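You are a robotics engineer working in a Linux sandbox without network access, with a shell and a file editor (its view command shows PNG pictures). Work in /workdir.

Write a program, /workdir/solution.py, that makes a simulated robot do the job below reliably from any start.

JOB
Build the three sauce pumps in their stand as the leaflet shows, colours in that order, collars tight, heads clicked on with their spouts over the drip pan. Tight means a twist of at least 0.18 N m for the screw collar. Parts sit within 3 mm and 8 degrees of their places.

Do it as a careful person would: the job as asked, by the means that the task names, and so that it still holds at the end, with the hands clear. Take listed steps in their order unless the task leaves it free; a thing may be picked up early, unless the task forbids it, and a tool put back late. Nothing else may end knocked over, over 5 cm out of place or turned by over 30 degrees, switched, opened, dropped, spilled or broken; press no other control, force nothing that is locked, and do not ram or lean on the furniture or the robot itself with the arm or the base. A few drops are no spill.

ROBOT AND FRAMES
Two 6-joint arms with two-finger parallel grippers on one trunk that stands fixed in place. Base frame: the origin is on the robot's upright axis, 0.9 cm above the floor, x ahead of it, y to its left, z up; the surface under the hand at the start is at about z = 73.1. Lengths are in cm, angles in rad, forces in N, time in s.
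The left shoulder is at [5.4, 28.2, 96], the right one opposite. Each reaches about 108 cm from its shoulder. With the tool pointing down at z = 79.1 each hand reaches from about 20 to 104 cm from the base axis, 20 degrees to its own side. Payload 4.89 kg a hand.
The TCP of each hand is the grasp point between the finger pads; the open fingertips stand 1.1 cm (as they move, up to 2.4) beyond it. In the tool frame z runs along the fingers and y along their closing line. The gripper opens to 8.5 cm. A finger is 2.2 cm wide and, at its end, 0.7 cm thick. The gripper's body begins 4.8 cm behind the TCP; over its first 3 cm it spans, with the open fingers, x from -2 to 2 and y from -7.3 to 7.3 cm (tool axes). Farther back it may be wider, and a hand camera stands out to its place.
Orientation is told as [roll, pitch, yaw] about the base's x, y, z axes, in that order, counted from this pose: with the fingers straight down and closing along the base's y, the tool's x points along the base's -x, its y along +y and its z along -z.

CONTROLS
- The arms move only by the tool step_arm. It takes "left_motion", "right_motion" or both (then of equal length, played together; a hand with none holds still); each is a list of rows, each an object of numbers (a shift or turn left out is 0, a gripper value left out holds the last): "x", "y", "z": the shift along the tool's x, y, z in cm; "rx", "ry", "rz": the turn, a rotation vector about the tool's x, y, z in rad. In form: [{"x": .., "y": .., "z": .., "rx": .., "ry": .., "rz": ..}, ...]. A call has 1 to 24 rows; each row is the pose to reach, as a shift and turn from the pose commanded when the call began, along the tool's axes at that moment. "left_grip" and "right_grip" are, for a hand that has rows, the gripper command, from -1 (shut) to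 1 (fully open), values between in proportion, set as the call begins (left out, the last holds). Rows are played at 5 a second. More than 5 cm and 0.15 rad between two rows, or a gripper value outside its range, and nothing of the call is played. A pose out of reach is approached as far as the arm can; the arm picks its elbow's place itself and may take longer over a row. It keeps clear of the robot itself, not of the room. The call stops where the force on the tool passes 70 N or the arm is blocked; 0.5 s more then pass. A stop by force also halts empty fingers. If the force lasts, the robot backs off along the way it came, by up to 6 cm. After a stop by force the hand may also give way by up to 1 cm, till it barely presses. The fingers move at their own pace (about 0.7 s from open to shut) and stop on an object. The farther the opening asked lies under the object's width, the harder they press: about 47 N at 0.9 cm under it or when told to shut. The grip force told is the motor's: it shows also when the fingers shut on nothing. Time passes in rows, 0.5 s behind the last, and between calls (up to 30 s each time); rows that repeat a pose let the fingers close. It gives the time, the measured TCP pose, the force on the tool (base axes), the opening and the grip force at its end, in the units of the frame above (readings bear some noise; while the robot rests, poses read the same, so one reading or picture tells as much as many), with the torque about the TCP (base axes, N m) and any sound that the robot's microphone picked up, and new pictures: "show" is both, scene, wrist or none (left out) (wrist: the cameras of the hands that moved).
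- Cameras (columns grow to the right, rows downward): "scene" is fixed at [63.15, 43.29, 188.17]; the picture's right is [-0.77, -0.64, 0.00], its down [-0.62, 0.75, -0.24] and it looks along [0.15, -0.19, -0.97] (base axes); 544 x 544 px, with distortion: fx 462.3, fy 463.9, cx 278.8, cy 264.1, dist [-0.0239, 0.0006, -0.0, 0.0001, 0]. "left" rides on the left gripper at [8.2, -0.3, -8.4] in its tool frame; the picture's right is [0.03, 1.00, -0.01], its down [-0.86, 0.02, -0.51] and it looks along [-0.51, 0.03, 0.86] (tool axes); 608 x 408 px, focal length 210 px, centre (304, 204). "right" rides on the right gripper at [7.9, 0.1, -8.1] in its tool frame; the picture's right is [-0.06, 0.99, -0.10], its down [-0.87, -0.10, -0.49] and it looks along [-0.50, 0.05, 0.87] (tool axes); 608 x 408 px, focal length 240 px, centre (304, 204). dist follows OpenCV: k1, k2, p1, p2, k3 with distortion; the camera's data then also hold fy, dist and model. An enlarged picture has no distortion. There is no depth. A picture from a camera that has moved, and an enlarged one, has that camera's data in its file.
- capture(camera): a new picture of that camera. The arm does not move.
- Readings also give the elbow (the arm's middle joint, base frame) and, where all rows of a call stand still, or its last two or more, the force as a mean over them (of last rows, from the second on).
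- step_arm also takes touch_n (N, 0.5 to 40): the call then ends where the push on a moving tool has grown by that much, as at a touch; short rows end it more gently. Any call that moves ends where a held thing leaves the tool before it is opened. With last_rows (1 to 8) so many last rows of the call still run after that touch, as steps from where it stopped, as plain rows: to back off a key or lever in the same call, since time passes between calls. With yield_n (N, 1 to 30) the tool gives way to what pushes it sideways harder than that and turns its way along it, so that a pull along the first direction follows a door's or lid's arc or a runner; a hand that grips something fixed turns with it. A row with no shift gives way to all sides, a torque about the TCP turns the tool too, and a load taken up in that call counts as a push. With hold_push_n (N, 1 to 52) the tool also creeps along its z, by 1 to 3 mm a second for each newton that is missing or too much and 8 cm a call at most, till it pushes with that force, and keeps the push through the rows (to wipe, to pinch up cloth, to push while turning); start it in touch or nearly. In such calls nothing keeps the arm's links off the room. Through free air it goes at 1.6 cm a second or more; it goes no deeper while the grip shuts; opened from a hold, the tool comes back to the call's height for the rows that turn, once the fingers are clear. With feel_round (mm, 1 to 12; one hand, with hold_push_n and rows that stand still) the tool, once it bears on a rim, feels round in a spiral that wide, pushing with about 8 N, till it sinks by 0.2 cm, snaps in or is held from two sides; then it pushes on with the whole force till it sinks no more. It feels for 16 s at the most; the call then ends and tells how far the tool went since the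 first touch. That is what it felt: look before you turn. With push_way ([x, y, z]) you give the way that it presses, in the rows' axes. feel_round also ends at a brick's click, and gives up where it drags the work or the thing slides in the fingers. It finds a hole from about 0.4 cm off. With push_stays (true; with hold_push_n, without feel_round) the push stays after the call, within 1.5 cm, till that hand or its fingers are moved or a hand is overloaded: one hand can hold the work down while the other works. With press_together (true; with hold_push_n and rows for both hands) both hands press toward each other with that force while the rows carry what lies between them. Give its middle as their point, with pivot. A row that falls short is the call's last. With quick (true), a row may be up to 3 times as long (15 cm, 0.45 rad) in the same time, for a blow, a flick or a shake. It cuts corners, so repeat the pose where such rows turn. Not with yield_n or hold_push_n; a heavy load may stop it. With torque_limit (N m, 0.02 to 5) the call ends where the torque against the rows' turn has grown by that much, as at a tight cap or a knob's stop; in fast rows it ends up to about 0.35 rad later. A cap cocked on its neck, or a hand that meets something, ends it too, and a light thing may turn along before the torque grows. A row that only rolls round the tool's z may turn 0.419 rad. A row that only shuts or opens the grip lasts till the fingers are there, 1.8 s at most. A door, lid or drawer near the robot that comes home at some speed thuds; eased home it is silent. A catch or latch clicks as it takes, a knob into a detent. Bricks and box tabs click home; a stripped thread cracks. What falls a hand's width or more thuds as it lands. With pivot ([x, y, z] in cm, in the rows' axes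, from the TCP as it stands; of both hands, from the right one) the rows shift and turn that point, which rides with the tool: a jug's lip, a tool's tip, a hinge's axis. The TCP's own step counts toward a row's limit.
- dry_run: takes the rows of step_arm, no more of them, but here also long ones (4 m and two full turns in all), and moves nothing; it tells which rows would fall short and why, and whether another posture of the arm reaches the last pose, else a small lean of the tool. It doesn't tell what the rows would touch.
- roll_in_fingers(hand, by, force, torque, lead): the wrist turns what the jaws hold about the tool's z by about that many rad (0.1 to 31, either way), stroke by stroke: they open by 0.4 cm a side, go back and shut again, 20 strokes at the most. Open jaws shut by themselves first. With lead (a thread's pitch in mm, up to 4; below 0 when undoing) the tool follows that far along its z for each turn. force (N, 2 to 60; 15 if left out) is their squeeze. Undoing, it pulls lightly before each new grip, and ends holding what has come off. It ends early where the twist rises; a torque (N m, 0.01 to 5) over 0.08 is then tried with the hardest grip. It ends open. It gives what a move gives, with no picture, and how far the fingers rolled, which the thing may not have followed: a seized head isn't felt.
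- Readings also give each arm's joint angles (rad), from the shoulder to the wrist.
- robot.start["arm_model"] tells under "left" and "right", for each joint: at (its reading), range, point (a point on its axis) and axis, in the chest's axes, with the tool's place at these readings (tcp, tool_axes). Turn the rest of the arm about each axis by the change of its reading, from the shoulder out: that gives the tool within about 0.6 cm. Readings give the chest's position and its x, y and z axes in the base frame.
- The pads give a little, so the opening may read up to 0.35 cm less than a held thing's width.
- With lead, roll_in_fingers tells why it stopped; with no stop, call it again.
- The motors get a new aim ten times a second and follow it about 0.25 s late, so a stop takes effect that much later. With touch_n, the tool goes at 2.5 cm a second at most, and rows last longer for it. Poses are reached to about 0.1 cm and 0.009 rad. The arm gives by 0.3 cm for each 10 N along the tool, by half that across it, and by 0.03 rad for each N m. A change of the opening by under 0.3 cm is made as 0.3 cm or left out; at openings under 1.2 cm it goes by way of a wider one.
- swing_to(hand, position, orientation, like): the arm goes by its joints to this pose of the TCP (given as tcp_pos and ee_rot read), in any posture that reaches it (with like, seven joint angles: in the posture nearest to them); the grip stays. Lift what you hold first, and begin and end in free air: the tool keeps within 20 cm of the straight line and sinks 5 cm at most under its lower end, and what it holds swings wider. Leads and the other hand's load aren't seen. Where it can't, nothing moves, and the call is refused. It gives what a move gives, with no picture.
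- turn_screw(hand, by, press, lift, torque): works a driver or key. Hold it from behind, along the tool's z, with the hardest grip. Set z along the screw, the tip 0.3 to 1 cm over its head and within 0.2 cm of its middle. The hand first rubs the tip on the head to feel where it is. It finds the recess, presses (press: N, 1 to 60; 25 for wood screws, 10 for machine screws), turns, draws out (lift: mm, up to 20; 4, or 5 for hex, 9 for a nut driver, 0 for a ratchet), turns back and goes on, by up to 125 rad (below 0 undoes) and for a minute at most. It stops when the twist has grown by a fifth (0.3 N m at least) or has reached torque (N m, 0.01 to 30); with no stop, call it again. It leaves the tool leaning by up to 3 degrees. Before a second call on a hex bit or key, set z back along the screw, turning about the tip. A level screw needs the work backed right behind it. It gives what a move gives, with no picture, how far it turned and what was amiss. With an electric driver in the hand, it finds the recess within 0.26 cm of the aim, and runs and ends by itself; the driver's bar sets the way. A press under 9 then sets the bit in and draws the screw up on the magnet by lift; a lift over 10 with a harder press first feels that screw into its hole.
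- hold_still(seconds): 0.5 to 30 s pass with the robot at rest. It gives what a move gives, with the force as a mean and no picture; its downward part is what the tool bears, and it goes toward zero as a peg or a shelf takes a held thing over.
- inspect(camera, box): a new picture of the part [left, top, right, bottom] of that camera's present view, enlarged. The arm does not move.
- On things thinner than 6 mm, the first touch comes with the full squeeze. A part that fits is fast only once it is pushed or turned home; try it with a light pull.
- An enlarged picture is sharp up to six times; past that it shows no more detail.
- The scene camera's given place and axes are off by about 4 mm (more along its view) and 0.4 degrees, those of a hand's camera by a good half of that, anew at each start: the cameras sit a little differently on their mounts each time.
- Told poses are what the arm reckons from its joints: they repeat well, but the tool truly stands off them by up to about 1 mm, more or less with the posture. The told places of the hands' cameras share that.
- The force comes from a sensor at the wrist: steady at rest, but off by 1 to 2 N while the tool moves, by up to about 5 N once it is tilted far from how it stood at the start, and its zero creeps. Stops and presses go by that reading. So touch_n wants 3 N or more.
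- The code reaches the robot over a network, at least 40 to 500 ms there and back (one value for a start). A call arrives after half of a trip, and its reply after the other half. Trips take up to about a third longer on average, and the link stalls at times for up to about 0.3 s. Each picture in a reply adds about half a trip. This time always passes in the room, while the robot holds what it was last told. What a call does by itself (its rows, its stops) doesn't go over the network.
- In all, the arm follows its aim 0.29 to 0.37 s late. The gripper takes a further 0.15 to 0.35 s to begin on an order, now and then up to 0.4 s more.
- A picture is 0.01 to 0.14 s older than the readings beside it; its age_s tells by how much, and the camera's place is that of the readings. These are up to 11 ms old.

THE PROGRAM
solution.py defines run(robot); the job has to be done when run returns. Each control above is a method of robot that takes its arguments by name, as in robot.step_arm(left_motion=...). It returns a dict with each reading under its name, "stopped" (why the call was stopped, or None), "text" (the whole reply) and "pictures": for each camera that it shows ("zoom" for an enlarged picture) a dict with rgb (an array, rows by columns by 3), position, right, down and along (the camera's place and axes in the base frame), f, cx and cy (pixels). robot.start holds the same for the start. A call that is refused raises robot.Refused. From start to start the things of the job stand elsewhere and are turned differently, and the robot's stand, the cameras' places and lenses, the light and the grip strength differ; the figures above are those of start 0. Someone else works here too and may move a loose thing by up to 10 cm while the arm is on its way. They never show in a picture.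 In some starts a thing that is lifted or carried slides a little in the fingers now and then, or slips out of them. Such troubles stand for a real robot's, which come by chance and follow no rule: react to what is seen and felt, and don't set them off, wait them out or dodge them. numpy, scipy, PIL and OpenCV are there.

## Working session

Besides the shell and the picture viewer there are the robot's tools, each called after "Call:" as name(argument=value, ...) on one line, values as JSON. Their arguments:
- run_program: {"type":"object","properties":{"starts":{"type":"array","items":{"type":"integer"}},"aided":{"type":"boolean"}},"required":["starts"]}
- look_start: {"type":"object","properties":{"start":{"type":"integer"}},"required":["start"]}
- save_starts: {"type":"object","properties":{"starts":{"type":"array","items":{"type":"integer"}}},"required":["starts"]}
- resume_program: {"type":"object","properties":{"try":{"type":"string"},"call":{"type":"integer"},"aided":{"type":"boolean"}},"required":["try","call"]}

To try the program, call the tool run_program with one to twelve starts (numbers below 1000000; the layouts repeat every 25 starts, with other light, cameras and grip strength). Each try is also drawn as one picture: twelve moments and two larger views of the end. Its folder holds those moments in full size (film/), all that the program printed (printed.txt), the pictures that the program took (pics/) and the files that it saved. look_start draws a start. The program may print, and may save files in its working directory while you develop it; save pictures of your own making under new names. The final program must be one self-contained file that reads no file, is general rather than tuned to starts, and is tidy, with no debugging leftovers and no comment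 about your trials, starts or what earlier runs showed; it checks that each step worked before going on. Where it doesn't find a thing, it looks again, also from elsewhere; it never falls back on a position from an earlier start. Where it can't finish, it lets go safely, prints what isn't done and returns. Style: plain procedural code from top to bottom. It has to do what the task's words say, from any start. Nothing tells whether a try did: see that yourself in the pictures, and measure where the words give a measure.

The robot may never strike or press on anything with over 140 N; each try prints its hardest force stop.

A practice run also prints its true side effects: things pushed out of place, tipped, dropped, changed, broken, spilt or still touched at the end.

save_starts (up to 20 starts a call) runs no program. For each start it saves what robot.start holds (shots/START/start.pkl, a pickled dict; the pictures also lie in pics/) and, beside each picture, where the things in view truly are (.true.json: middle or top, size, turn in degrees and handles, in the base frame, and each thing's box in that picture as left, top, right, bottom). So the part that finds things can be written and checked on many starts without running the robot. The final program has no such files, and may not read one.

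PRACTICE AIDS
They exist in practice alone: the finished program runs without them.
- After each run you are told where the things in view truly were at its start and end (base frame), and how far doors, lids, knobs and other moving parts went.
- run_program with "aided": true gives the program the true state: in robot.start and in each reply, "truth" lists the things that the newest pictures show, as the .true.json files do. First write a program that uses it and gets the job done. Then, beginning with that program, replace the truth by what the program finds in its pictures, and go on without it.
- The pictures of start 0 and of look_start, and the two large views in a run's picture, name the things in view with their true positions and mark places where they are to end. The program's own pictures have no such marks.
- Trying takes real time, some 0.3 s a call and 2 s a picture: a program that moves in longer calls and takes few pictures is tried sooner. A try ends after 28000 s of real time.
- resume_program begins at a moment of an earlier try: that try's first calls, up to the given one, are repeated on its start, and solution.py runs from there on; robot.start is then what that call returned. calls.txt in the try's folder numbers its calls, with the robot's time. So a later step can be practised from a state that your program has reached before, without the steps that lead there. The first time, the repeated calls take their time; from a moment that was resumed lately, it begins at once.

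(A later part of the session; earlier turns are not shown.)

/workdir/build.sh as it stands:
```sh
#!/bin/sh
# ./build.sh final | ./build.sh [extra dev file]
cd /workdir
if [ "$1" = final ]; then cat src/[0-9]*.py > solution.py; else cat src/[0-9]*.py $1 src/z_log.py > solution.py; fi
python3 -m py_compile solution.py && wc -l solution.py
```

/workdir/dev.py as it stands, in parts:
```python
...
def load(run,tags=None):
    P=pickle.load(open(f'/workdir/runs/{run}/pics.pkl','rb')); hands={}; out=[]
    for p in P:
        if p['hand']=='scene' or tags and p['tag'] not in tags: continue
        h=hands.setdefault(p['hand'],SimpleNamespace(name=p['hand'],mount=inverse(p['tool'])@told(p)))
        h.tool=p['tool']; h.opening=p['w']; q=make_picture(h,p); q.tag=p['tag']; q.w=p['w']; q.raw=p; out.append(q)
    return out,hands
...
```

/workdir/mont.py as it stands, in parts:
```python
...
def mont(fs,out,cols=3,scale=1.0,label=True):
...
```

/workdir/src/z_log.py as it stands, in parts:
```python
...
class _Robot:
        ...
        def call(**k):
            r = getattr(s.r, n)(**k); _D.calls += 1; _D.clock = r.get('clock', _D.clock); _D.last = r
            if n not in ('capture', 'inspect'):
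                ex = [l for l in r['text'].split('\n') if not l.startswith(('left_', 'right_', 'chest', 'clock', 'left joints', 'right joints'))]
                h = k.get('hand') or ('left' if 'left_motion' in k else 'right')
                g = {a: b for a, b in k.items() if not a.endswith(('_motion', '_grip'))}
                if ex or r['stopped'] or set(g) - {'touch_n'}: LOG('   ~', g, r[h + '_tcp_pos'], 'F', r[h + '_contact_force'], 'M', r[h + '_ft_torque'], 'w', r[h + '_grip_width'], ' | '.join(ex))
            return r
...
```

```bash
cd /workdir
wc -l src/*; for k in 1 4 8; do echo "--- $k"; grep -v -E "search (stand|leaflet|rack|bottle|head|collar|plate)" runs/010_start$k/log.txt | cut -c1-220; done
```

```text
   16 src/00_head.py
   58 src/10_frames.py
  120 src/20_solids.py
  143 src/25_things.py
  109 src/30_arms.py
  141 src/40_vision.py
  189 src/45_search.py
  166 src/50_plan.py
  188 src/60_look.py
  105 src/70_carry.py
   95 src/80_job.py
    4 src/x7.py
   74 src/z_log.py
 1408 total
--- 1
5@4   fit pads 0.74 d [ 0. -0. -0.] 0.0deg [ 48.03  49.99 109.97] t0 y-180
8@8   fit pads 0.76 d [ 0.  0. -0.] 0.0deg [ 48.   -49.97 109.99] t0 y180
30@39 stand 0.58 table 73.44 scale 0.9624 [-0.  0.  0.] [ 0.  0. -0.]
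30@39 table True 73.44158095966117 0.9623858087231905
30@39   fit block 0.51 d [0.15 0.89 0.  ] 0.1deg [88.59 -6.14 73.44] t0 y72
30@39 search barrel 0s ('[94.91 55.9  73.76] t83 y16', 0.62) ('[65.05 62.06 73.69] t83 y17', 0.62) ('[66.49 78.56 73.77] t83 y69', 0.57) 
32@73   fit leaflet 0.85 d [-0.1   0.16 -0.  ] 0.3deg [104.77  30.66  73.41] t1 y-94
32@73 order ['red', 'brown', 'yellow']
32@73 site [80.   24.   73.44] t0 y-90
32@73 PLAN bottleY 3s [77.35 34.13 73.34] t0 y19 left w5.2 take [77.33 34.15 82.06] t0 y-161 leave [74.   64.   82.16] t0 y-120 
34@80   fit bottleY 0.88 d [-0.05  0.12 -0.02] 0.2deg [77.31 34.25 73.32] t0 y19
38@90 picked True w 5.24/5.18 F [-1.1 -0.1 -0.8]
40@95   fit bottleY 0.80 d [-0.06 -0.01  0.13] 0.6deg [73.98 64.03 77.33] t1 y60
44@104 PLAN stand 0s [91.82 26.   73.44] t0 y-90 left w6.5 take [95.24 26.01 77.59] t0 y90 leave [83.42 24.   77.59] t0 y90 
46@109   fit stand 0.67 d [-0.    0.2  -0.05] 0.1deg [91.82 26.2  73.39] t0 y-90
50@121 picked True w 6.63/6.54 F [ -0.6  -1.1 -25.8]
51@123    ~ {} [83.19, 24.01, 81.65] F [-0.4, -0.9, 0.0] M [0.12, -0.06, 0.0] w 5.0 stopped in row 6 (left hand): the held thing left the tool; the commanded pose is now the measured one
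51@123 Traceback (most recent call last):
  File "solution.py", line 1406, in run
    try: _run(_Robot(robot))
         ~~~~^^^^^^^^^^^^^^^
  File "solution.py", line 1333, in run
    world=new_world(robot); prepare(world)
                            ~~~~~~~^^^^^^^
  File "solution.py", line 1330, in prepare
    set_stand(world)
    ~~~~~~~~~^^^^^^^
  File "solution.py", line 1303, in set_stand
    put_down(world, shift_thing(world, stand, site[None]).hand, site)
    ~~~~~~~~^^^^^^^^^^^^^^^^^^^^^^^^^^^^^^^^^^^^^^^^^^^^^^^^^^^^^^^^^
  File "solution.py", line 1231, in put_down
    hover(world, hand, goal, 4)
    ~~~~~^^^^^^^^^^^^^^^^^^^^^^
  File "solution.py", line 1219, in hover
    travel(world, hand, raised(hand, shift(z=height) @ goal @ inverse(hand.hold), 0))
    ~~~~~~^^^^^^^^^^^^^^^^^^^^^^^^^^^^^^^^^^^^^^^^^^^^^^^^^^^^^^^^^^^^^^^^^^^^^^^^^^^
  File "solution.py", line 931, in travel
    raise RuntimeError(f"the {hand.name} arm was stopped: {hand.reply['stopped']}")
RuntimeError: the left arm was stopped: stopped in row 6 (left hand): the held thing left the tool; the commanded pose is now the measured one

51@123 cpu 61
--- 4
5@4   fit pads 0.75 d [-0. -0.  0.] 0.0deg [ 48.01  49.96 110.03] t0 y180
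8@8   fit pads 0.77 d [0. 0. 0.] 0.0deg [ 48.04 -49.96 110.04] t0 y180
30@37 stand 0.54 table 74.14 scale 0.9283 [ 0.  0. -0.] [ 0. -0. -0.]
30@37 table True 74.14374322869006 0.9282656299231462
34@75   fit block 0.39 d [-0.17 -0.06 -0.  ] 0.6deg [ 88.2  -13.62  74.14] t0 y114
34@75 search barrel 0s ('[70.5  53.95 74.47] t83 y177', 0.66) ('[73.79 60.86 74.31] t83 y9', 0.62) ('doubt', array([74.06, 59.66, 75.36]))
39@98 search barrel 1s ('doubt', array([60.28, 56.54, 75.36]))
44@111 search barrel 1s ('doubt', array([121.72,  93.3 ,  75.35]))
50@130 search barrel 1s ('doubt', array([133.59,  84.  ,  75.36]))
54@142 search barrel 1s ('doubt', array([115.14,  45.42,  75.36]))
59@156 search barrel 0s ('[111.58  37.41  74.45] t83 y-93', 0.47) 
61@160   fit leaflet 0.81 d [0.11 0.26 0.02] 0.4deg [100.78  32.84  73.85] t0 y-95
61@160 order ['brown', 'red', 'yellow']
61@160 site [74.    2.   74.14] t0 y90
61@160 PLAN pan 0s [66.21 25.35 74.14] t0 y96 left w4.9 take [66.21 25.35 76.82] t0 y96 leave [68.   28.   76.82] t0 y90 
63@166   fit pan 0.55 d [ 0.26 -0.32 -0.01] 0.0deg [66.47 25.02 74.13] t0 y96
67@176    ~ {} [66.46, 25.04, 80.79] F [0.5, -0.1, -0.5] M [0.02, 0.06, 0.0] w 3.31 stopped in row 6 (left hand): the held thing left the tool; the commanded pose is now the measured one
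67@176 picked True w 3.31/4.86 F [ 0.5 -0.1 -0.5]
69@178   fit pan 0.10 d [ 0.07 -0.   -0.  ] 2.2deg [67.98 28.12 78.14] t2 y90
73@187 PLAN headY 2s [73.47  1.56 74.04] t0 y-26 left w2.9 take [73.47  1.55 77.15] t0 y104 leave [86.   10.   77.25] t0 y-170 
75@191   fit headY 0.88 d [0.11 0.09 0.01] 1.2deg [73.58  1.65 74.04] t0 y-27
79@202 picked True w 3.00/2.88 F [ 0.  -0.4 -0.9]
81@205   fit headY 0.88 d [-0.    0.01  0.13] 0.1deg [86.05  9.99 78.04] t0 y60
85@213 PLAN collar 3s [73.04 10.73 73.99] t1 y1 left w3.9 take [73.06 10.76 76.74] t1 y151 leave [94.   40.   76.89] t0 y180 
87@218   fit collar 0.83 d [-0.07  0.01 -0.01] 0.4deg [72.98 10.73 73.98] t1 y2
91@229 picked True w 3.96/3.86 F [ 0.5  0.  -0.5]
93@233   fit collar 0.81 d [-0.05  0.03  0.14] 0.5deg [94.17 39.97 78.06] t1 y30
97@242 PLAN collar 2s [84.8   3.35 74.01] t0 y-3 right w3.9 take [84.56  2.99 76.7 ] t15 y-123 leave [89.55 -2.   76.83] t15 y180 
100@252   fit collar 0.84 d [-0.11 -0.24 -0.01] 0.1deg [84.69  3.11 74.  ] t0 y-3
104@262 picked True w 3.96/3.86 F [ 0.  -0.4  0.5]
106@265   fit collar 0.78 d [0.01 0.01 0.19] 0.6deg [90.09 -2.02 77.97] t1 y-60
110@273 PLAN collar 3s [64.5   6.73 74.03] t0 y1 left w3.9 take [64.51  6.73 76.78] t0 y121 leave [86.    4.   76.89] t0 y-180 
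113@284   fit collar 0.85 d [-0.12  0.15 -0.01] 0.4deg [64.38  6.87 74.02] t0 y1
117@294 picked True w 3.89/3.86 F [ 0.2 -0.2 -1. ]
119@297   fit collar 0.82 d [-0.04 -0.01  0.18] 0.4deg [86.06  3.92 77.97] t0 y60
123@305 PLAN stand 0s [82.78 28.44 74.14] t0 y105 left w6.3 take [79.6  27.58 78.22] t0 y105 leave [70.7   2.   78.22] t0 y90 
125@309   fit stand 0.60 d [ 0.14 -0.09 -0.04] 0.2deg [82.92 28.35 74.1 ] t0 y105
129@319    ~ {} [79.77, 27.46, 82.24] F [0.1, -0.3, -0.4] M [0.06, -0.01, 0.02] w 4.8 stopped in row 5 (left hand): the held thing left the tool; the commanded pose is now the measured one
129@319 picked True w 4.80/6.31 F [ 0.1 -0.3 -0.4]
131@323   fit stand 0.06 d [-0.13 -0.   -0.01] 1.8deg [74.03  1.84 78.22] t2 y90
144@355   fit stand 0.03 d [-0.03  0.1   0.14] 0.1deg [73.97  2.12 74.25] t0 y90
144@355 stand 0.03 table 74.25 scale 0.9225 [ 0. -0. -0.] [ 3.94 -1.33 -0.64]
144@355 Traceback (most recent call last):
  File "solution.py", line 1406, in run
    try: _run(_Robot(robot))
         ~~~~^^^^^^^^^^^^^^^
  File "solution.py", line 1333, in run
    world=new_world(robot); prepare(world)
                            ~~~~~~~^^^^^^^
  File "solution.py", line 1330, in prepare
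    set_stand(world)
    ~~~~~~~~~^^^^^^^
  File "solution.py", line 1309, in set_stand
    raise RuntimeError("the stand is not where it was put")
RuntimeError: the stand is not where it was put

144@355 cpu 78
--- 8
5@6   fit pads 0.75 d [0. 0. 0.] 0.0deg [ 48.01  49.99 109.99] t0 y-180
8@10   fit pads 0.69 d [0. 0. 0.] 0.0deg [ 47.96 -50.03 109.96] t0 y-180
30@47 stand 0.5 table 74.60 scale 0.9218 [-0. -0.  0.] [-0.  0.  0.]
30@47 table True 74.5955772641664 0.9217520222157318
30@47   fit block 0.47 d [-0.14  0.16 -0.  ] 0.9deg [ 91.77 -18.1   74.59] t0 y76
30@47 search barrel 0s ('[88.5  53.69 75.01] t83 y-116', 0.71) ('[76.63 44.86 75.01] t83 y-14', 0.68) ('doubt', array([88.04, 54.05, 75.87]))
34@86 search barrel 0s ('[97.96 45.47 74.97] t83 y-38', 0.55) 
37@95   fit leaflet 0.11 d [ 0.43 -0.04  0.  ] 1.7deg [ 56.06 -56.28  74.41] t2 y-2
40@104   fit leaflet 0.09 d [-0.07 -0.06 -0.  ] 1.1deg [ 56.12 -56.34  74.41] t2 y-1
42@108   fit leaflet 0.08 d [-0.09  0.3  -0.  ] 0.6deg [ 55.97 -56.05  74.41] t2 y-1
44@114   fit leaflet 0.08 d [-0.12 -0.26 -0.  ] 1.6deg [ 55.67 -56.29  74.41] t2 y-3
44@114 Traceback (most recent call last):
  File "solution.py", line 1406, in run
    try: _run(_Robot(robot))
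         ~~~~^^^^^^^^^^^^^^^
  File "solution.py", line 1333, in run
    world=new_world(robot); prepare(world)
                            ~~~~~~~^^^^^^^
  File "solution.py", line 1329, in prepare
    world.order = read_leaflet(world)
                  ~~~~~~~~~~~~^^^^^^^
  File "solution.py", line 1362, in g
    t0 = time.process_time(); r = f(*a, **k); _D.dt = time.process_time() - t0
                                  ~^^^^^^^^^
  File "solution.py", line 1115, in read_leaflet
    raise RuntimeError("the leaflet could not be read")
RuntimeError: the leaflet could not be read

44@114 cpu 58
```

```bash
cd /workdir && ls runs/010_start4/pics | grep png | head -30 | tr '\n' ' '; ls runs/010_start8/pics | grep png | tail -7| tr '\n' ' '; head -c 600 runs/010_start4/calls.txt; grep search runs/010_start4/log.txt | head -8 | cut -c1-200; grep "search leaf" runs/010_start8/log.txt; cat > ov.py <<'EOF'
# python3 ov.py run cols scale call... : montage of overlay (or raw) pictures by call number
import sys,os,glob,pickle,mont
def files(run):
    R=[r for r in pickle.load(open(f'/workdir/runs/{run}/raw.pkl','rb')) if 'call' in r]
    F=sorted(glob.glob(f'/workdir/runs/{run}/pics/*.png'),key=lambda f:int(os.path.basename(f).split('_')[0]))
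    return {r['call']:(f,r) for r,f in zip(R,F[len(F)-len(R):])}
if __name__=='__main__':
    out=[]
    for a in sys.argv[3:]:
        if '_' in a: run=a; F=files(run); continue
        o=f'runs/{run}/o{int(a.rstrip("r")):03d}.jpg'
        out.append(o if os.path.exists(o) and not a.endswith('r') else F[int(a.rstrip('r'))][0])
    mont.mont(out,'tmp/a.png',int(sys.argv[1]),float(sys.argv[2]))
EOF
python3 ov.py 3 0.8 010_start4 39 59 63 93 010_start8 34 37
```

```text
000_left.png 000_right.png 000_scene.png 001_left.png 002_right.png 005_zoom.png 009_zoom.png 011_left.png 014_left.png 016_left.png 018_left.png 021_left.png 023_left.png 027_right.png 030_right.png 032_right.png 035_right.png 039_zoom.png 041_zoom.png 045_zoom.png 048_zoom.png 052_zoom.png 055_zoom.png 059_zoom.png 063_zoom.png 066_zoom.png 068_zoom.png 072_zoom.png 074_zoom.png 077_zoom.png 036_right.png 040_zoom.png 043_zoom.png 047_zoom.png 051_zoom.png 054_zoom.png 056_zoom.png 1 0.2 s capture
2 0.3 s capture
3 1.7 s step_arm
4 4.0 s step_arm
5 4.1 s inspect
6 5.4 s step_arm
7 7.5 s step_arm
8 7.6 s inspect
9 9.8 s step_arm
10 9.8 s capture
11 12.0 s step_arm
12 12.0 s capture
13 14.2 s step_arm
14 14.2 s capture
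15 16.2 s step_arm
16 16.2 s capture
17 18.5 s step_arm
18 18.6 s capture
19 20.9 s step_arm
20 20.9 s capture
21 23.9 s step_arm
22 26.9 s step_arm
23 26.9 s capture
24 29.0 s step_arm
25 29.1 s capture
26 31.0 s step_arm
27 31.1 s capture
28 34.1 s step_arm
29 34.2 s capture
30 37.1 s step_arm
31 70.6 s step_arm
32 70.7 s inspect
33 75.1 s step_arm
34 75.230@37 search stand 1s ('[82.38 29.42 74.77] t2 y105', 0.47) 
30@37 search leaflet 0s ('[100.67  32.54  73.83] t0 y-94', 0.55) 
30@37 search rack 0s ('[83.66 53.36 73.99] t1 y-74', 0.55) 
30@37 search bottle 0s ('[60.99 39.6  74.02] t0 y1', 0.72) ('[69.03 45.79 74.01] t0 y39', 0.7) ('[69.16 71.41 74.08] t0 y4', 0.64) 
30@37 search head 0s ('[ 71.42 -16.56  74.07] t0 y124', 0.66) ('[73.47  1.56 74.04] t0 y-26', 0.64) ('[ 77.47 -24.01  74.11] t0 y52', 0.63) 
30@37 search collar 0s ('[73.04 10.73 73.99] t1 y1', 0.68) ('[84.8   3.35 74.01] t0 y-3', 0.63) ('[64.5   6.73 74.03] t0 y1', 0.63) 
30@37 search plate 0s ('[ 85.53 -15.08  74.68] t1 y113', 0.58) ('[ 91.   -11.82  74.67] t0 y110', 0.48) ('doubt', array([ 88.26, -14.2 ,  76.61]))
34@75 search plate 0s ('[ 88.58 -13.81  74.61] t3 y113', 0.7) 
30@47 search leaflet 0s ('[ 55.82 -56.25  74.41] t2 y-0', 0.62) 
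```

View /workdir/tmp/a.png

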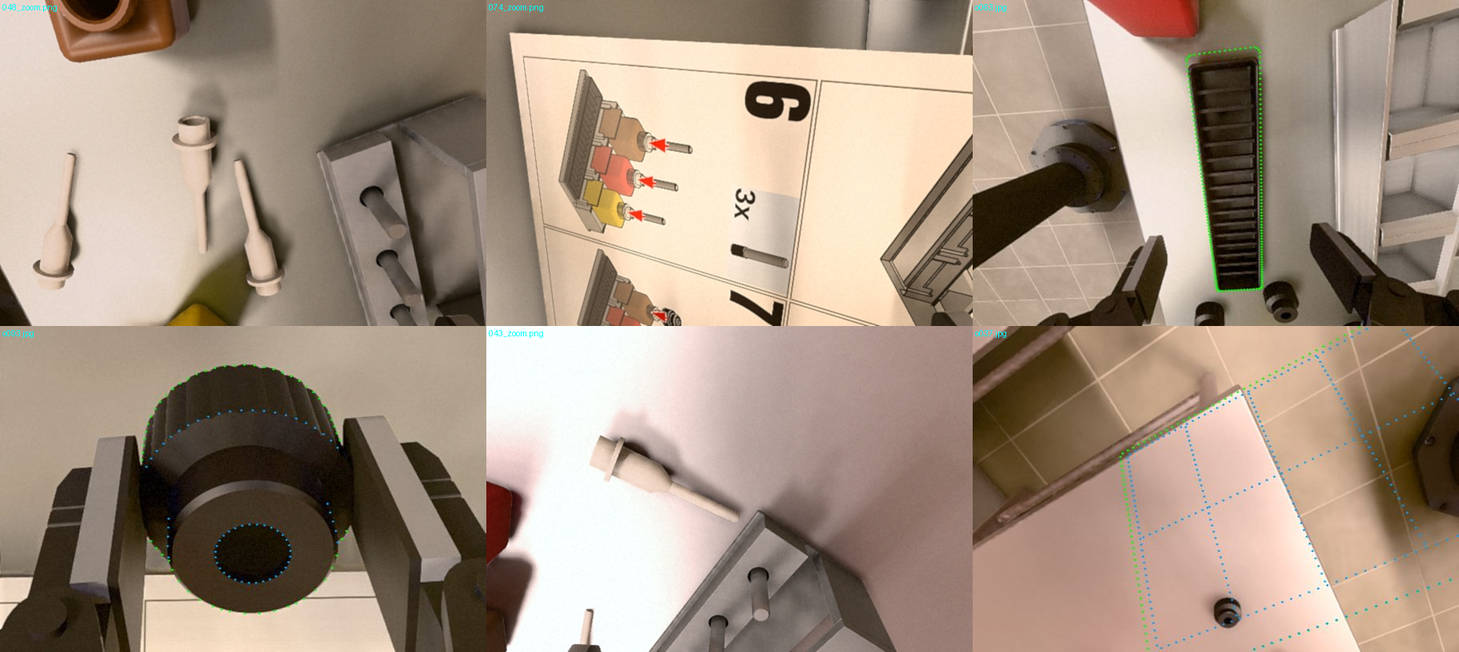

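```bash
cd /workdir && ls && wc -l src/*
```

```text
__pycache__
build.sh
dev.py
devmodels.py
m5.py
m6.py
mont.py
old
ov.py
pics
runs
shots
solution.py
src
start0
t1.py
t2.py
t3.py
tmp
tri.py
   16 src/00_head.py
   58 src/10_frames.py
  120 src/20_solids.py
  143 src/25_things.py
  109 src/30_arms.py
  141 src/40_vision.py
  189 src/45_search.py
  166 src/50_plan.py
  188 src/60_look.py
  105 src/70_carry.py
   95 src/80_job.py
    4 src/x7.py
   74 src/z_log.py
 1408 total
```

```bash
cd /workdir && cat src/00_head.py src/10_frames.py src/20_solids.py src/25_things.py
```

```text
"""Build three sauce pumps in their stand, as the leaflet shows.

The hand cameras survey the table, and every thing is found by fitting the edges of its
shape to the pictures. The stand is set where both arms reach it. Each part is then looked
at again, picked up, measured in the fingers, put in under force control and checked.
Lengths are in cm, angles in rad, forces in N. A pose is a 4 x 4 matrix.
"""

import math
from functools import cache
from types import SimpleNamespace

import cv2
import numpy as np
from scipy.spatial import ConvexHull, cKDTree
from scipy.spatial.transform import Rotation


# ----------------------------------------------------------------------------
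# Frames
# ----------------------------------------------------------------------------

def frame(axes, place):
    pose = np.eye(4)
    pose[:3, :3], pose[:3, 3] = axes, place
    return pose


def shift(x=0.0, y=0.0, z=0.0):
    return frame(np.eye(3), (x, y, z))


def spin(x=0.0, y=0.0, z=0.0):
    """The pose that turns by this rotation vector."""
    return frame(cv2.Rodrigues(np.array([x, y, z], float))[0], (0, 0, 0))


def turn_of(pose):
    """The rotation vector of a pose."""
    return Rotation.from_matrix(pose[:3, :3]).as_rotvec()


def yaw_of(pose):
    return math.atan2(pose[1, 0], pose[0, 0])


def inverse(pose):
    return frame(pose[:3, :3].T, -pose[:3, :3].T @ pose[:3, 3])


def apply(pose, points):
    return np.asarray(points, float) @ pose[:3, :3].T + pose[:3, 3]


def length(vector):
    return float(np.linalg.norm(vector))


def unit(vectors):
    return vectors / (np.linalg.norm(vectors, axis=-1, keepdims=True) + 1e-12)


def apart(one, two):
    """The distance and the angle between two poses."""
    return length(one[:3, 3] - two[:3, 3]), length(turn_of(inverse(one) @ two))


def turns(count):
    """So many even turns about z."""
    return np.array([spin(z=math.tau * k / count) for k in range(count)])


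UP = np.array([0.0, 0.0, 1.0])
DOWN = spin(y=math.pi)


# ----------------------------------------------------------------------------
# Shapes: convex solids, with points along their edges and over their skin
# ----------------------------------------------------------------------------

def box(x0, x1, y0, y1, z0, z1):
    return [(x, y, z) for x in (x0, x1) for y in (y0, y1) for z in (z0, z1)]


def ring(radius, z, x=0.0, y=0.0, sides=32):
    angles = np.arange(sides + 1) * math.tau / sides
    return [(x + radius * math.cos(a), y + radius * math.sin(a), z) for a in angles]


def lathe(*profile):
    """The corners of a round solid with this profile of (radius, z)."""
    return [point for radius, z in profile for point in ring(radius, z)]


def rounded(half_x, half_y, radius, *profile):
    """The corners of a box with rounded sides and this profile of (inset, z)."""
    return [(sx * (half_x - radius + (radius - inset) * math.cos(a)),
             sy * (half_y - radius + (radius - inset) * math.sin(a)), z)
            for inset, z in profile for sx in (-1, 1) for sy in (-1, 1)
            for a in np.linspace(0, math.pi / 2, 5)]


def rod(start, end, radius):
    """The corners of a round bar that lies in the plane x = 0."""
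    across = np.cross(unit(np.subtract(end, start)), (1.0, 0.0, 0.0))
    return [np.add(tip, (x, 0, 0)) + y * across
            for tip in (start, end) for x, y, _ in ring(radius, 0, sides=16)]


def depth_outside(planes, points):
    """How far points lie outside a convex solid at least; negative inside."""
    return (points @ planes[:, :3].T + planes[:, 3]).max(axis=1)


def thinned(points, spacing):
    """One point of each cell of this size."""
    return points[np.unique((points / spacing).round(), axis=0, return_index=True)[1]]


def skin_of(hull):
    """Points all over the faces of a convex hull."""
    points = []
    for corners in hull.points[hull.simplices]:
        steps = np.linspace(0, 1, 2 + int(length(np.ptp(corners, axis=0)) / 0.3))
        a, b = (part.ravel() for part in np.meshgrid(steps, steps))
        points.append(np.column_stack([a, b, 1 - a - b])[a + b < 1.001] @ corners)
    return np.concatenate(points)


def make_shape(solids, marks=(), spacing=0.25):
    """Sample solids, and lines (points, face normal) that are drawn on them."""
    hulls = [ConvexHull(corners) for corners in solids]
    planes = [np.unique(hull.equations.round(6), axis=0) for hull in hulls]
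    edges = [(a, b, normal, normal, True, -1)
             for line, normal in marks for a, b in zip(line, line[1:])]
    for owner, hull in enumerate(hulls):
        for face, neighbours in enumerate(hull.neighbors):
            for corner, other in enumerate(neighbours):
                one, two = hull.equations[face, :3], hull.equations[other, :3]
                if other > face and one @ two < 0.99999:
                    a, b = hull.points[np.delete(hull.simplices[face], corner)]
                    edges.append((a, b, one, two, one @ two < 0.7, owner))
    rows = []
    for a, b, one, two, sharp, owner in edges:
        way = np.subtract(b, a)
        count = max(1, round(length(way) / spacing))
        rows += [(*(a + way * (k + 0.5) / count), *way / count, *one, *two, sharp, owner)
                 for k in range(count)]
    rows = np.array(rows)
    for owner, solid in enumerate(planes):
        buried = depth_outside(solid, rows[:, :3]) < 0.004
        rows = rows[~buried | (rows[:, 13] == owner) | (rows[:, 13] < 0)]
    return SimpleNamespace(
        scale=1.0, solids=solids, planes=planes, corners=np.concatenate(solids),
        middle=(np.min(solids[0], axis=0) + np.max(solids[0], axis=0)) / 2,
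        skin=thinned(np.concatenate([rows[:, :3], *map(skin_of, hulls)]), 0.35),
        at=rows[:, 0:3], way=rows[:, 3:6], one=rows[:, 6:9], two=rows[:, 9:12],
        sharp=rows[:, 12] > 0)


def sized(shape, scale):
    """A shape at this scale of its design."""
    factor = scale / shape.scale
    changed = {name: getattr(shape, name) * factor
               for name in ("scale", "corners", "middle", "skin", "at", "way")}
    changed["solids"] = [np.multiply(corners, factor) for corners in shape.solids]
    changed["planes"] = [planes * (1, 1, 1, factor) for planes in shape.planes]
    return SimpleNamespace(**{**vars(shape), **changed})


def crossings(shape, points, eye):
    """Which sight lines pass through a shape before their point, and which behind it."""
    before = np.zeros(len(points), bool)
    behind = np.zeros(len(points), bool)
    for planes in shape.planes:
        here = points @ planes[:, :3].T + planes[:, 3]
        change = here - (planes[:, :3] @ eye + planes[:, 3])
        part = here / np.where(np.abs(change) < 1e-9, 1e-9, change)
        enter = np.where(change > -1e-9, part, -np.inf).max(axis=1)
        leave = np.where(change <= -1e-9, part, np.inf).min(axis=1)
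        before |= (enter < leave) & (leave > 0) & (enter < 1)
        behind |= (enter < leave) & (leave <= 0)
    return before, behind


def outline(shape, eye):
    """Which edge points of a shape are seen from eye, and which of those lie on its rim."""
    sight = eye - shape.at
    one = (shape.one * sight).sum(axis=1) > 0
    two = (shape.two * sight).sum(axis=1) > 0
    index = np.flatnonzero((one != two) | (one & shape.sharp))
    lifted = shape.at[index] + 0.01 * unit(shape.one[index] + shape.two[index])
    hidden, backed = crossings(shape, lifted, eye)
    return index[~hidden], ((one != two)[index] & ~backed)[~hidden]


# ----------------------------------------------------------------------------
# The things, at their design size; the true scale is measured on the stand
# ----------------------------------------------------------------------------

SIGNS = (-1, 1)
POCKETS = (-8.0, 0.0, 8.0)
RACK_HOLES = (-5.5, 0.0, 5.5)
SHEET = shift(z=0.5) @ spin(x=math.pi / 3)


def stand_shape():
    """x runs to the right as seen from the tray, y from the tray to the pockets."""
    solids = [box(-12.5, 12.5, -7.6, 7.6, 0, 0.5), box(-12.5, 12.5, -7.6, -7.27, 0.5, 1.55),
              box(-12.5, 12.5, -1.65, -1.3, 0.5, 1.55)]
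    wall = ((3.4, 0.5), (3.4, 5.0), (3.1, 5.0), (2.8, 4.2), (2.8, 0.5))
    divider = ((2.78, 0.5), (2.78, 4.2), (3.1, 5.0), (4.9, 5.0), (5.22, 4.2), (5.22, 0.5))
    end = ((10.78, 0.5), (10.78, 4.2), (11.1, 5.0), (12.5, 5.0), (12.5, 0.5))
    lip = ((-0.28, 0.5), (-0.28, 3.7), (-0.51, 4.2), (-0.56, 4.2), (-0.56, 0.5))
    for sign in SIGNS:
        solids.append([(x, 3.55 + sign * y, z) for x in (-12.5, 12.5) for y, z in wall])
        solids += [[(sign * x, y, z) for y in (0.75, 6.35) for x, z in profile]
                   for profile in (divider, end)]
        solids.append(box(sign * 12.1, sign * 12.5, -7.27, -1.65, 0.5, 1.55))
        for middle in POCKETS:
            solids.append(box(middle + sign * 3.1, middle + sign * 3.4, -0.28, 0.15, 0.5, 4.2))
            solids.append([(middle + sign * x, y, z) for x in (2.6, 3.4) for y, z in lip])
    solids += [box(middle - 3.1, middle + 3.1, -0.28, 0.15, 0.5, 2.7) for middle in POCKETS]
    return make_shape(solids, spacing=0.35)


def plate_shape():
    return make_shape([box(-3, 3, -0.15, 0.15, 0, 4.2)], spacing=0.15)


def pan_shape():
    return make_shape([rounded(11.92, 2.62, 0.45, (0.2, 0), (0, 0.2), (0, 2.0))], spacing=0.35)


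def bottle_shape():
    body = rounded(2.69, 2.69, 0.63, (0.61, 0), (0.32, 0.09), (0.09, 0.35), (0, 0.7),
                   (0, 8.84), (0.05, 9.08), (0.18, 9.29), (0.38, 9.42), (0.61, 9.47))
    neck = lathe((1.57, 9.47), (1.57, 11.0), (1.47, 11.1))
    return make_shape([body, neck], [(ring(1.14, 11.1), UP)])


def barrel_shape():
    return make_shape([lathe((0.375, 5.56), (1.05, 6.8), (1.05, 9.55)),
                       lathe((0.375, 0), (0.375, 5.56)), lathe((1.56, 9.55), (1.56, 9.9)),
                       lathe((1.05, 9.9), (1.05, 11.1))], [(ring(0.78, 11.1), UP)])


def plunger_shape():
    return make_shape([lathe((0.6, 1.6), (0.6, 7.35), (0.48, 7.5)),
                       lathe((0.72, 0), (0.72, 1.6))], spacing=0.15)


def collar_shape():
    return make_shape([lathe((2.08, 0), (2.08, 1.77), (1.48, 2.05)),
                       lathe((1.48, 2.05), (1.48, 3.0), (1.38, 3.1))], [(ring(0.65, 3.1), UP)])


def head_shape():
    """The spout points along -y."""
    return make_shape([lathe((1.48, 1.04), (1.59, 2.43), (0.95, 2.6), (0.1, 2.7)),
                       lathe((1.48, 0), (1.48, 1.04)), rod((0, -1, 1.74), (0, -6.52, 1.74), 0.43),
                       rod((0, -6.52, 1.74), (0, -7.36, 0.64), 0.4)])


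def rack_shape():
    """The plungers stand along x; the tall bridge lies toward +y."""
    solids = [box(-9, 9, -2.27, 8.5, 0, 0.5), box(-9, 9, -2, 2, 0.5, 3),
              box(-9, 9, 3.5, 8.5, 9.7, 10.2)]
    solids += [box(sign * 9, sign * 8.3, 3.5, 8.5, 0.5, 9.7) for sign in SIGNS]
    holes = [(ring(radius, z, x, y, 16), UP)
             for x in RACK_HOLES for radius, y, z in ((0.825, 0, 3), (1.2, 6, 10.2))]
    return make_shape(solids, holes, spacing=0.4)


def block_shape():
    """The slotted block in which the name plates stand."""
    teeth = [box(-2.48, 2.48, sign * near, sign * far, 0.55, 1.75)
             for sign in SIGNS for near, far in ((0.2, 3.3), (3.7, 5.45))]
    return make_shape([box(-2.48, 2.48, -5.45, 5.45, 0, 0.55)] + teeth)


def leaflet_shape():
    """A board that leans back toward +y, with the lines between its panels."""
    lines = [((x, 0.8, 0), (x, 27.5, 0)) for x in np.linspace(-20.5, 20.5, 6)]
    lines += [((-20.5, y, 0), (20.5, y, 0)) for y in (0.8, 14.15, 27.5)]
    return make_shape([apply(SHEET, box(-21.5, 21.5, 0, 30.7, -0.1, 0))],
                      [(apply(SHEET, line), SHEET[:3, 2]) for line in lines], spacing=0.8)


def pads_shape(opening):
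    """The two finger pads, in the tool frame."""
    tip, half = fingertip(opening), opening / 2
    profile = [(1.1, tip - 3.74)] + [(0.6 + 0.5 * math.cos(a), tip - 0.5 + 0.5 * math.sin(a))
                                     for a in np.linspace(0, math.pi / 2, 6)]
    return make_shape([[(side * x, sign * y, z) for side in SIGNS for x, z in profile
                        for y in (half, half + 0.665)] for sign in SIGNS],
                      [([(1.1, sign * (half + 0.15), tip - back) for back in (0.5, 3.74)],
                        (1, 0, 0)) for sign in SIGNS], spacing=0.15)


# For each kind: its shape, its tint, how many turns about z look alike (0: any), and the ways
# it rests, as (tilt about its x, height above the table).
KINDS = {
    "pan": (pan_shape, "black", 2, [(0, 0)]),
    "stand": (stand_shape, "grey", 1, [(0, 0)]),
    "leaflet": (leaflet_shape, "white", 1, [(0, 0.45)]),
    "rack": (rack_shape, "grey", 1, [(0, 0)]),
    "bottle": (bottle_shape, "vivid", 4, [(0, 0)]),
    "plate": (plate_shape, "vivid", 2, [(0, 0.55)]),
    "block": (block_shape, "any", 2, [(0, 0)]),
    "head": (head_shape, "vivid", 1, [(0, 0)]),
    "collar": (collar_shape, "black", 0, [(0, 0)]),
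    "barrel": (barrel_shape, "grey", 0, [(1.447, 0)]),
    "plunger": (plunger_shape, "grey", 0, [(1.59, 0)]),
}


@cache
def design(kind):
    return KINDS[kind][0]()


def new_thing(world, kind, pose):
    return SimpleNamespace(kind=kind, shape=sized(design(kind), world.scale), pose=pose,
                           colour=None, pump=None, home=None)


def middle_of(thing):
    return apply(thing.pose, thing.shape.middle)


def all_of(world, kind):
    return [thing for thing in world.things if thing.kind == kind]


def without(things, *left_out):
    return [thing for thing in things if all(thing is not other for other in left_out)]
```

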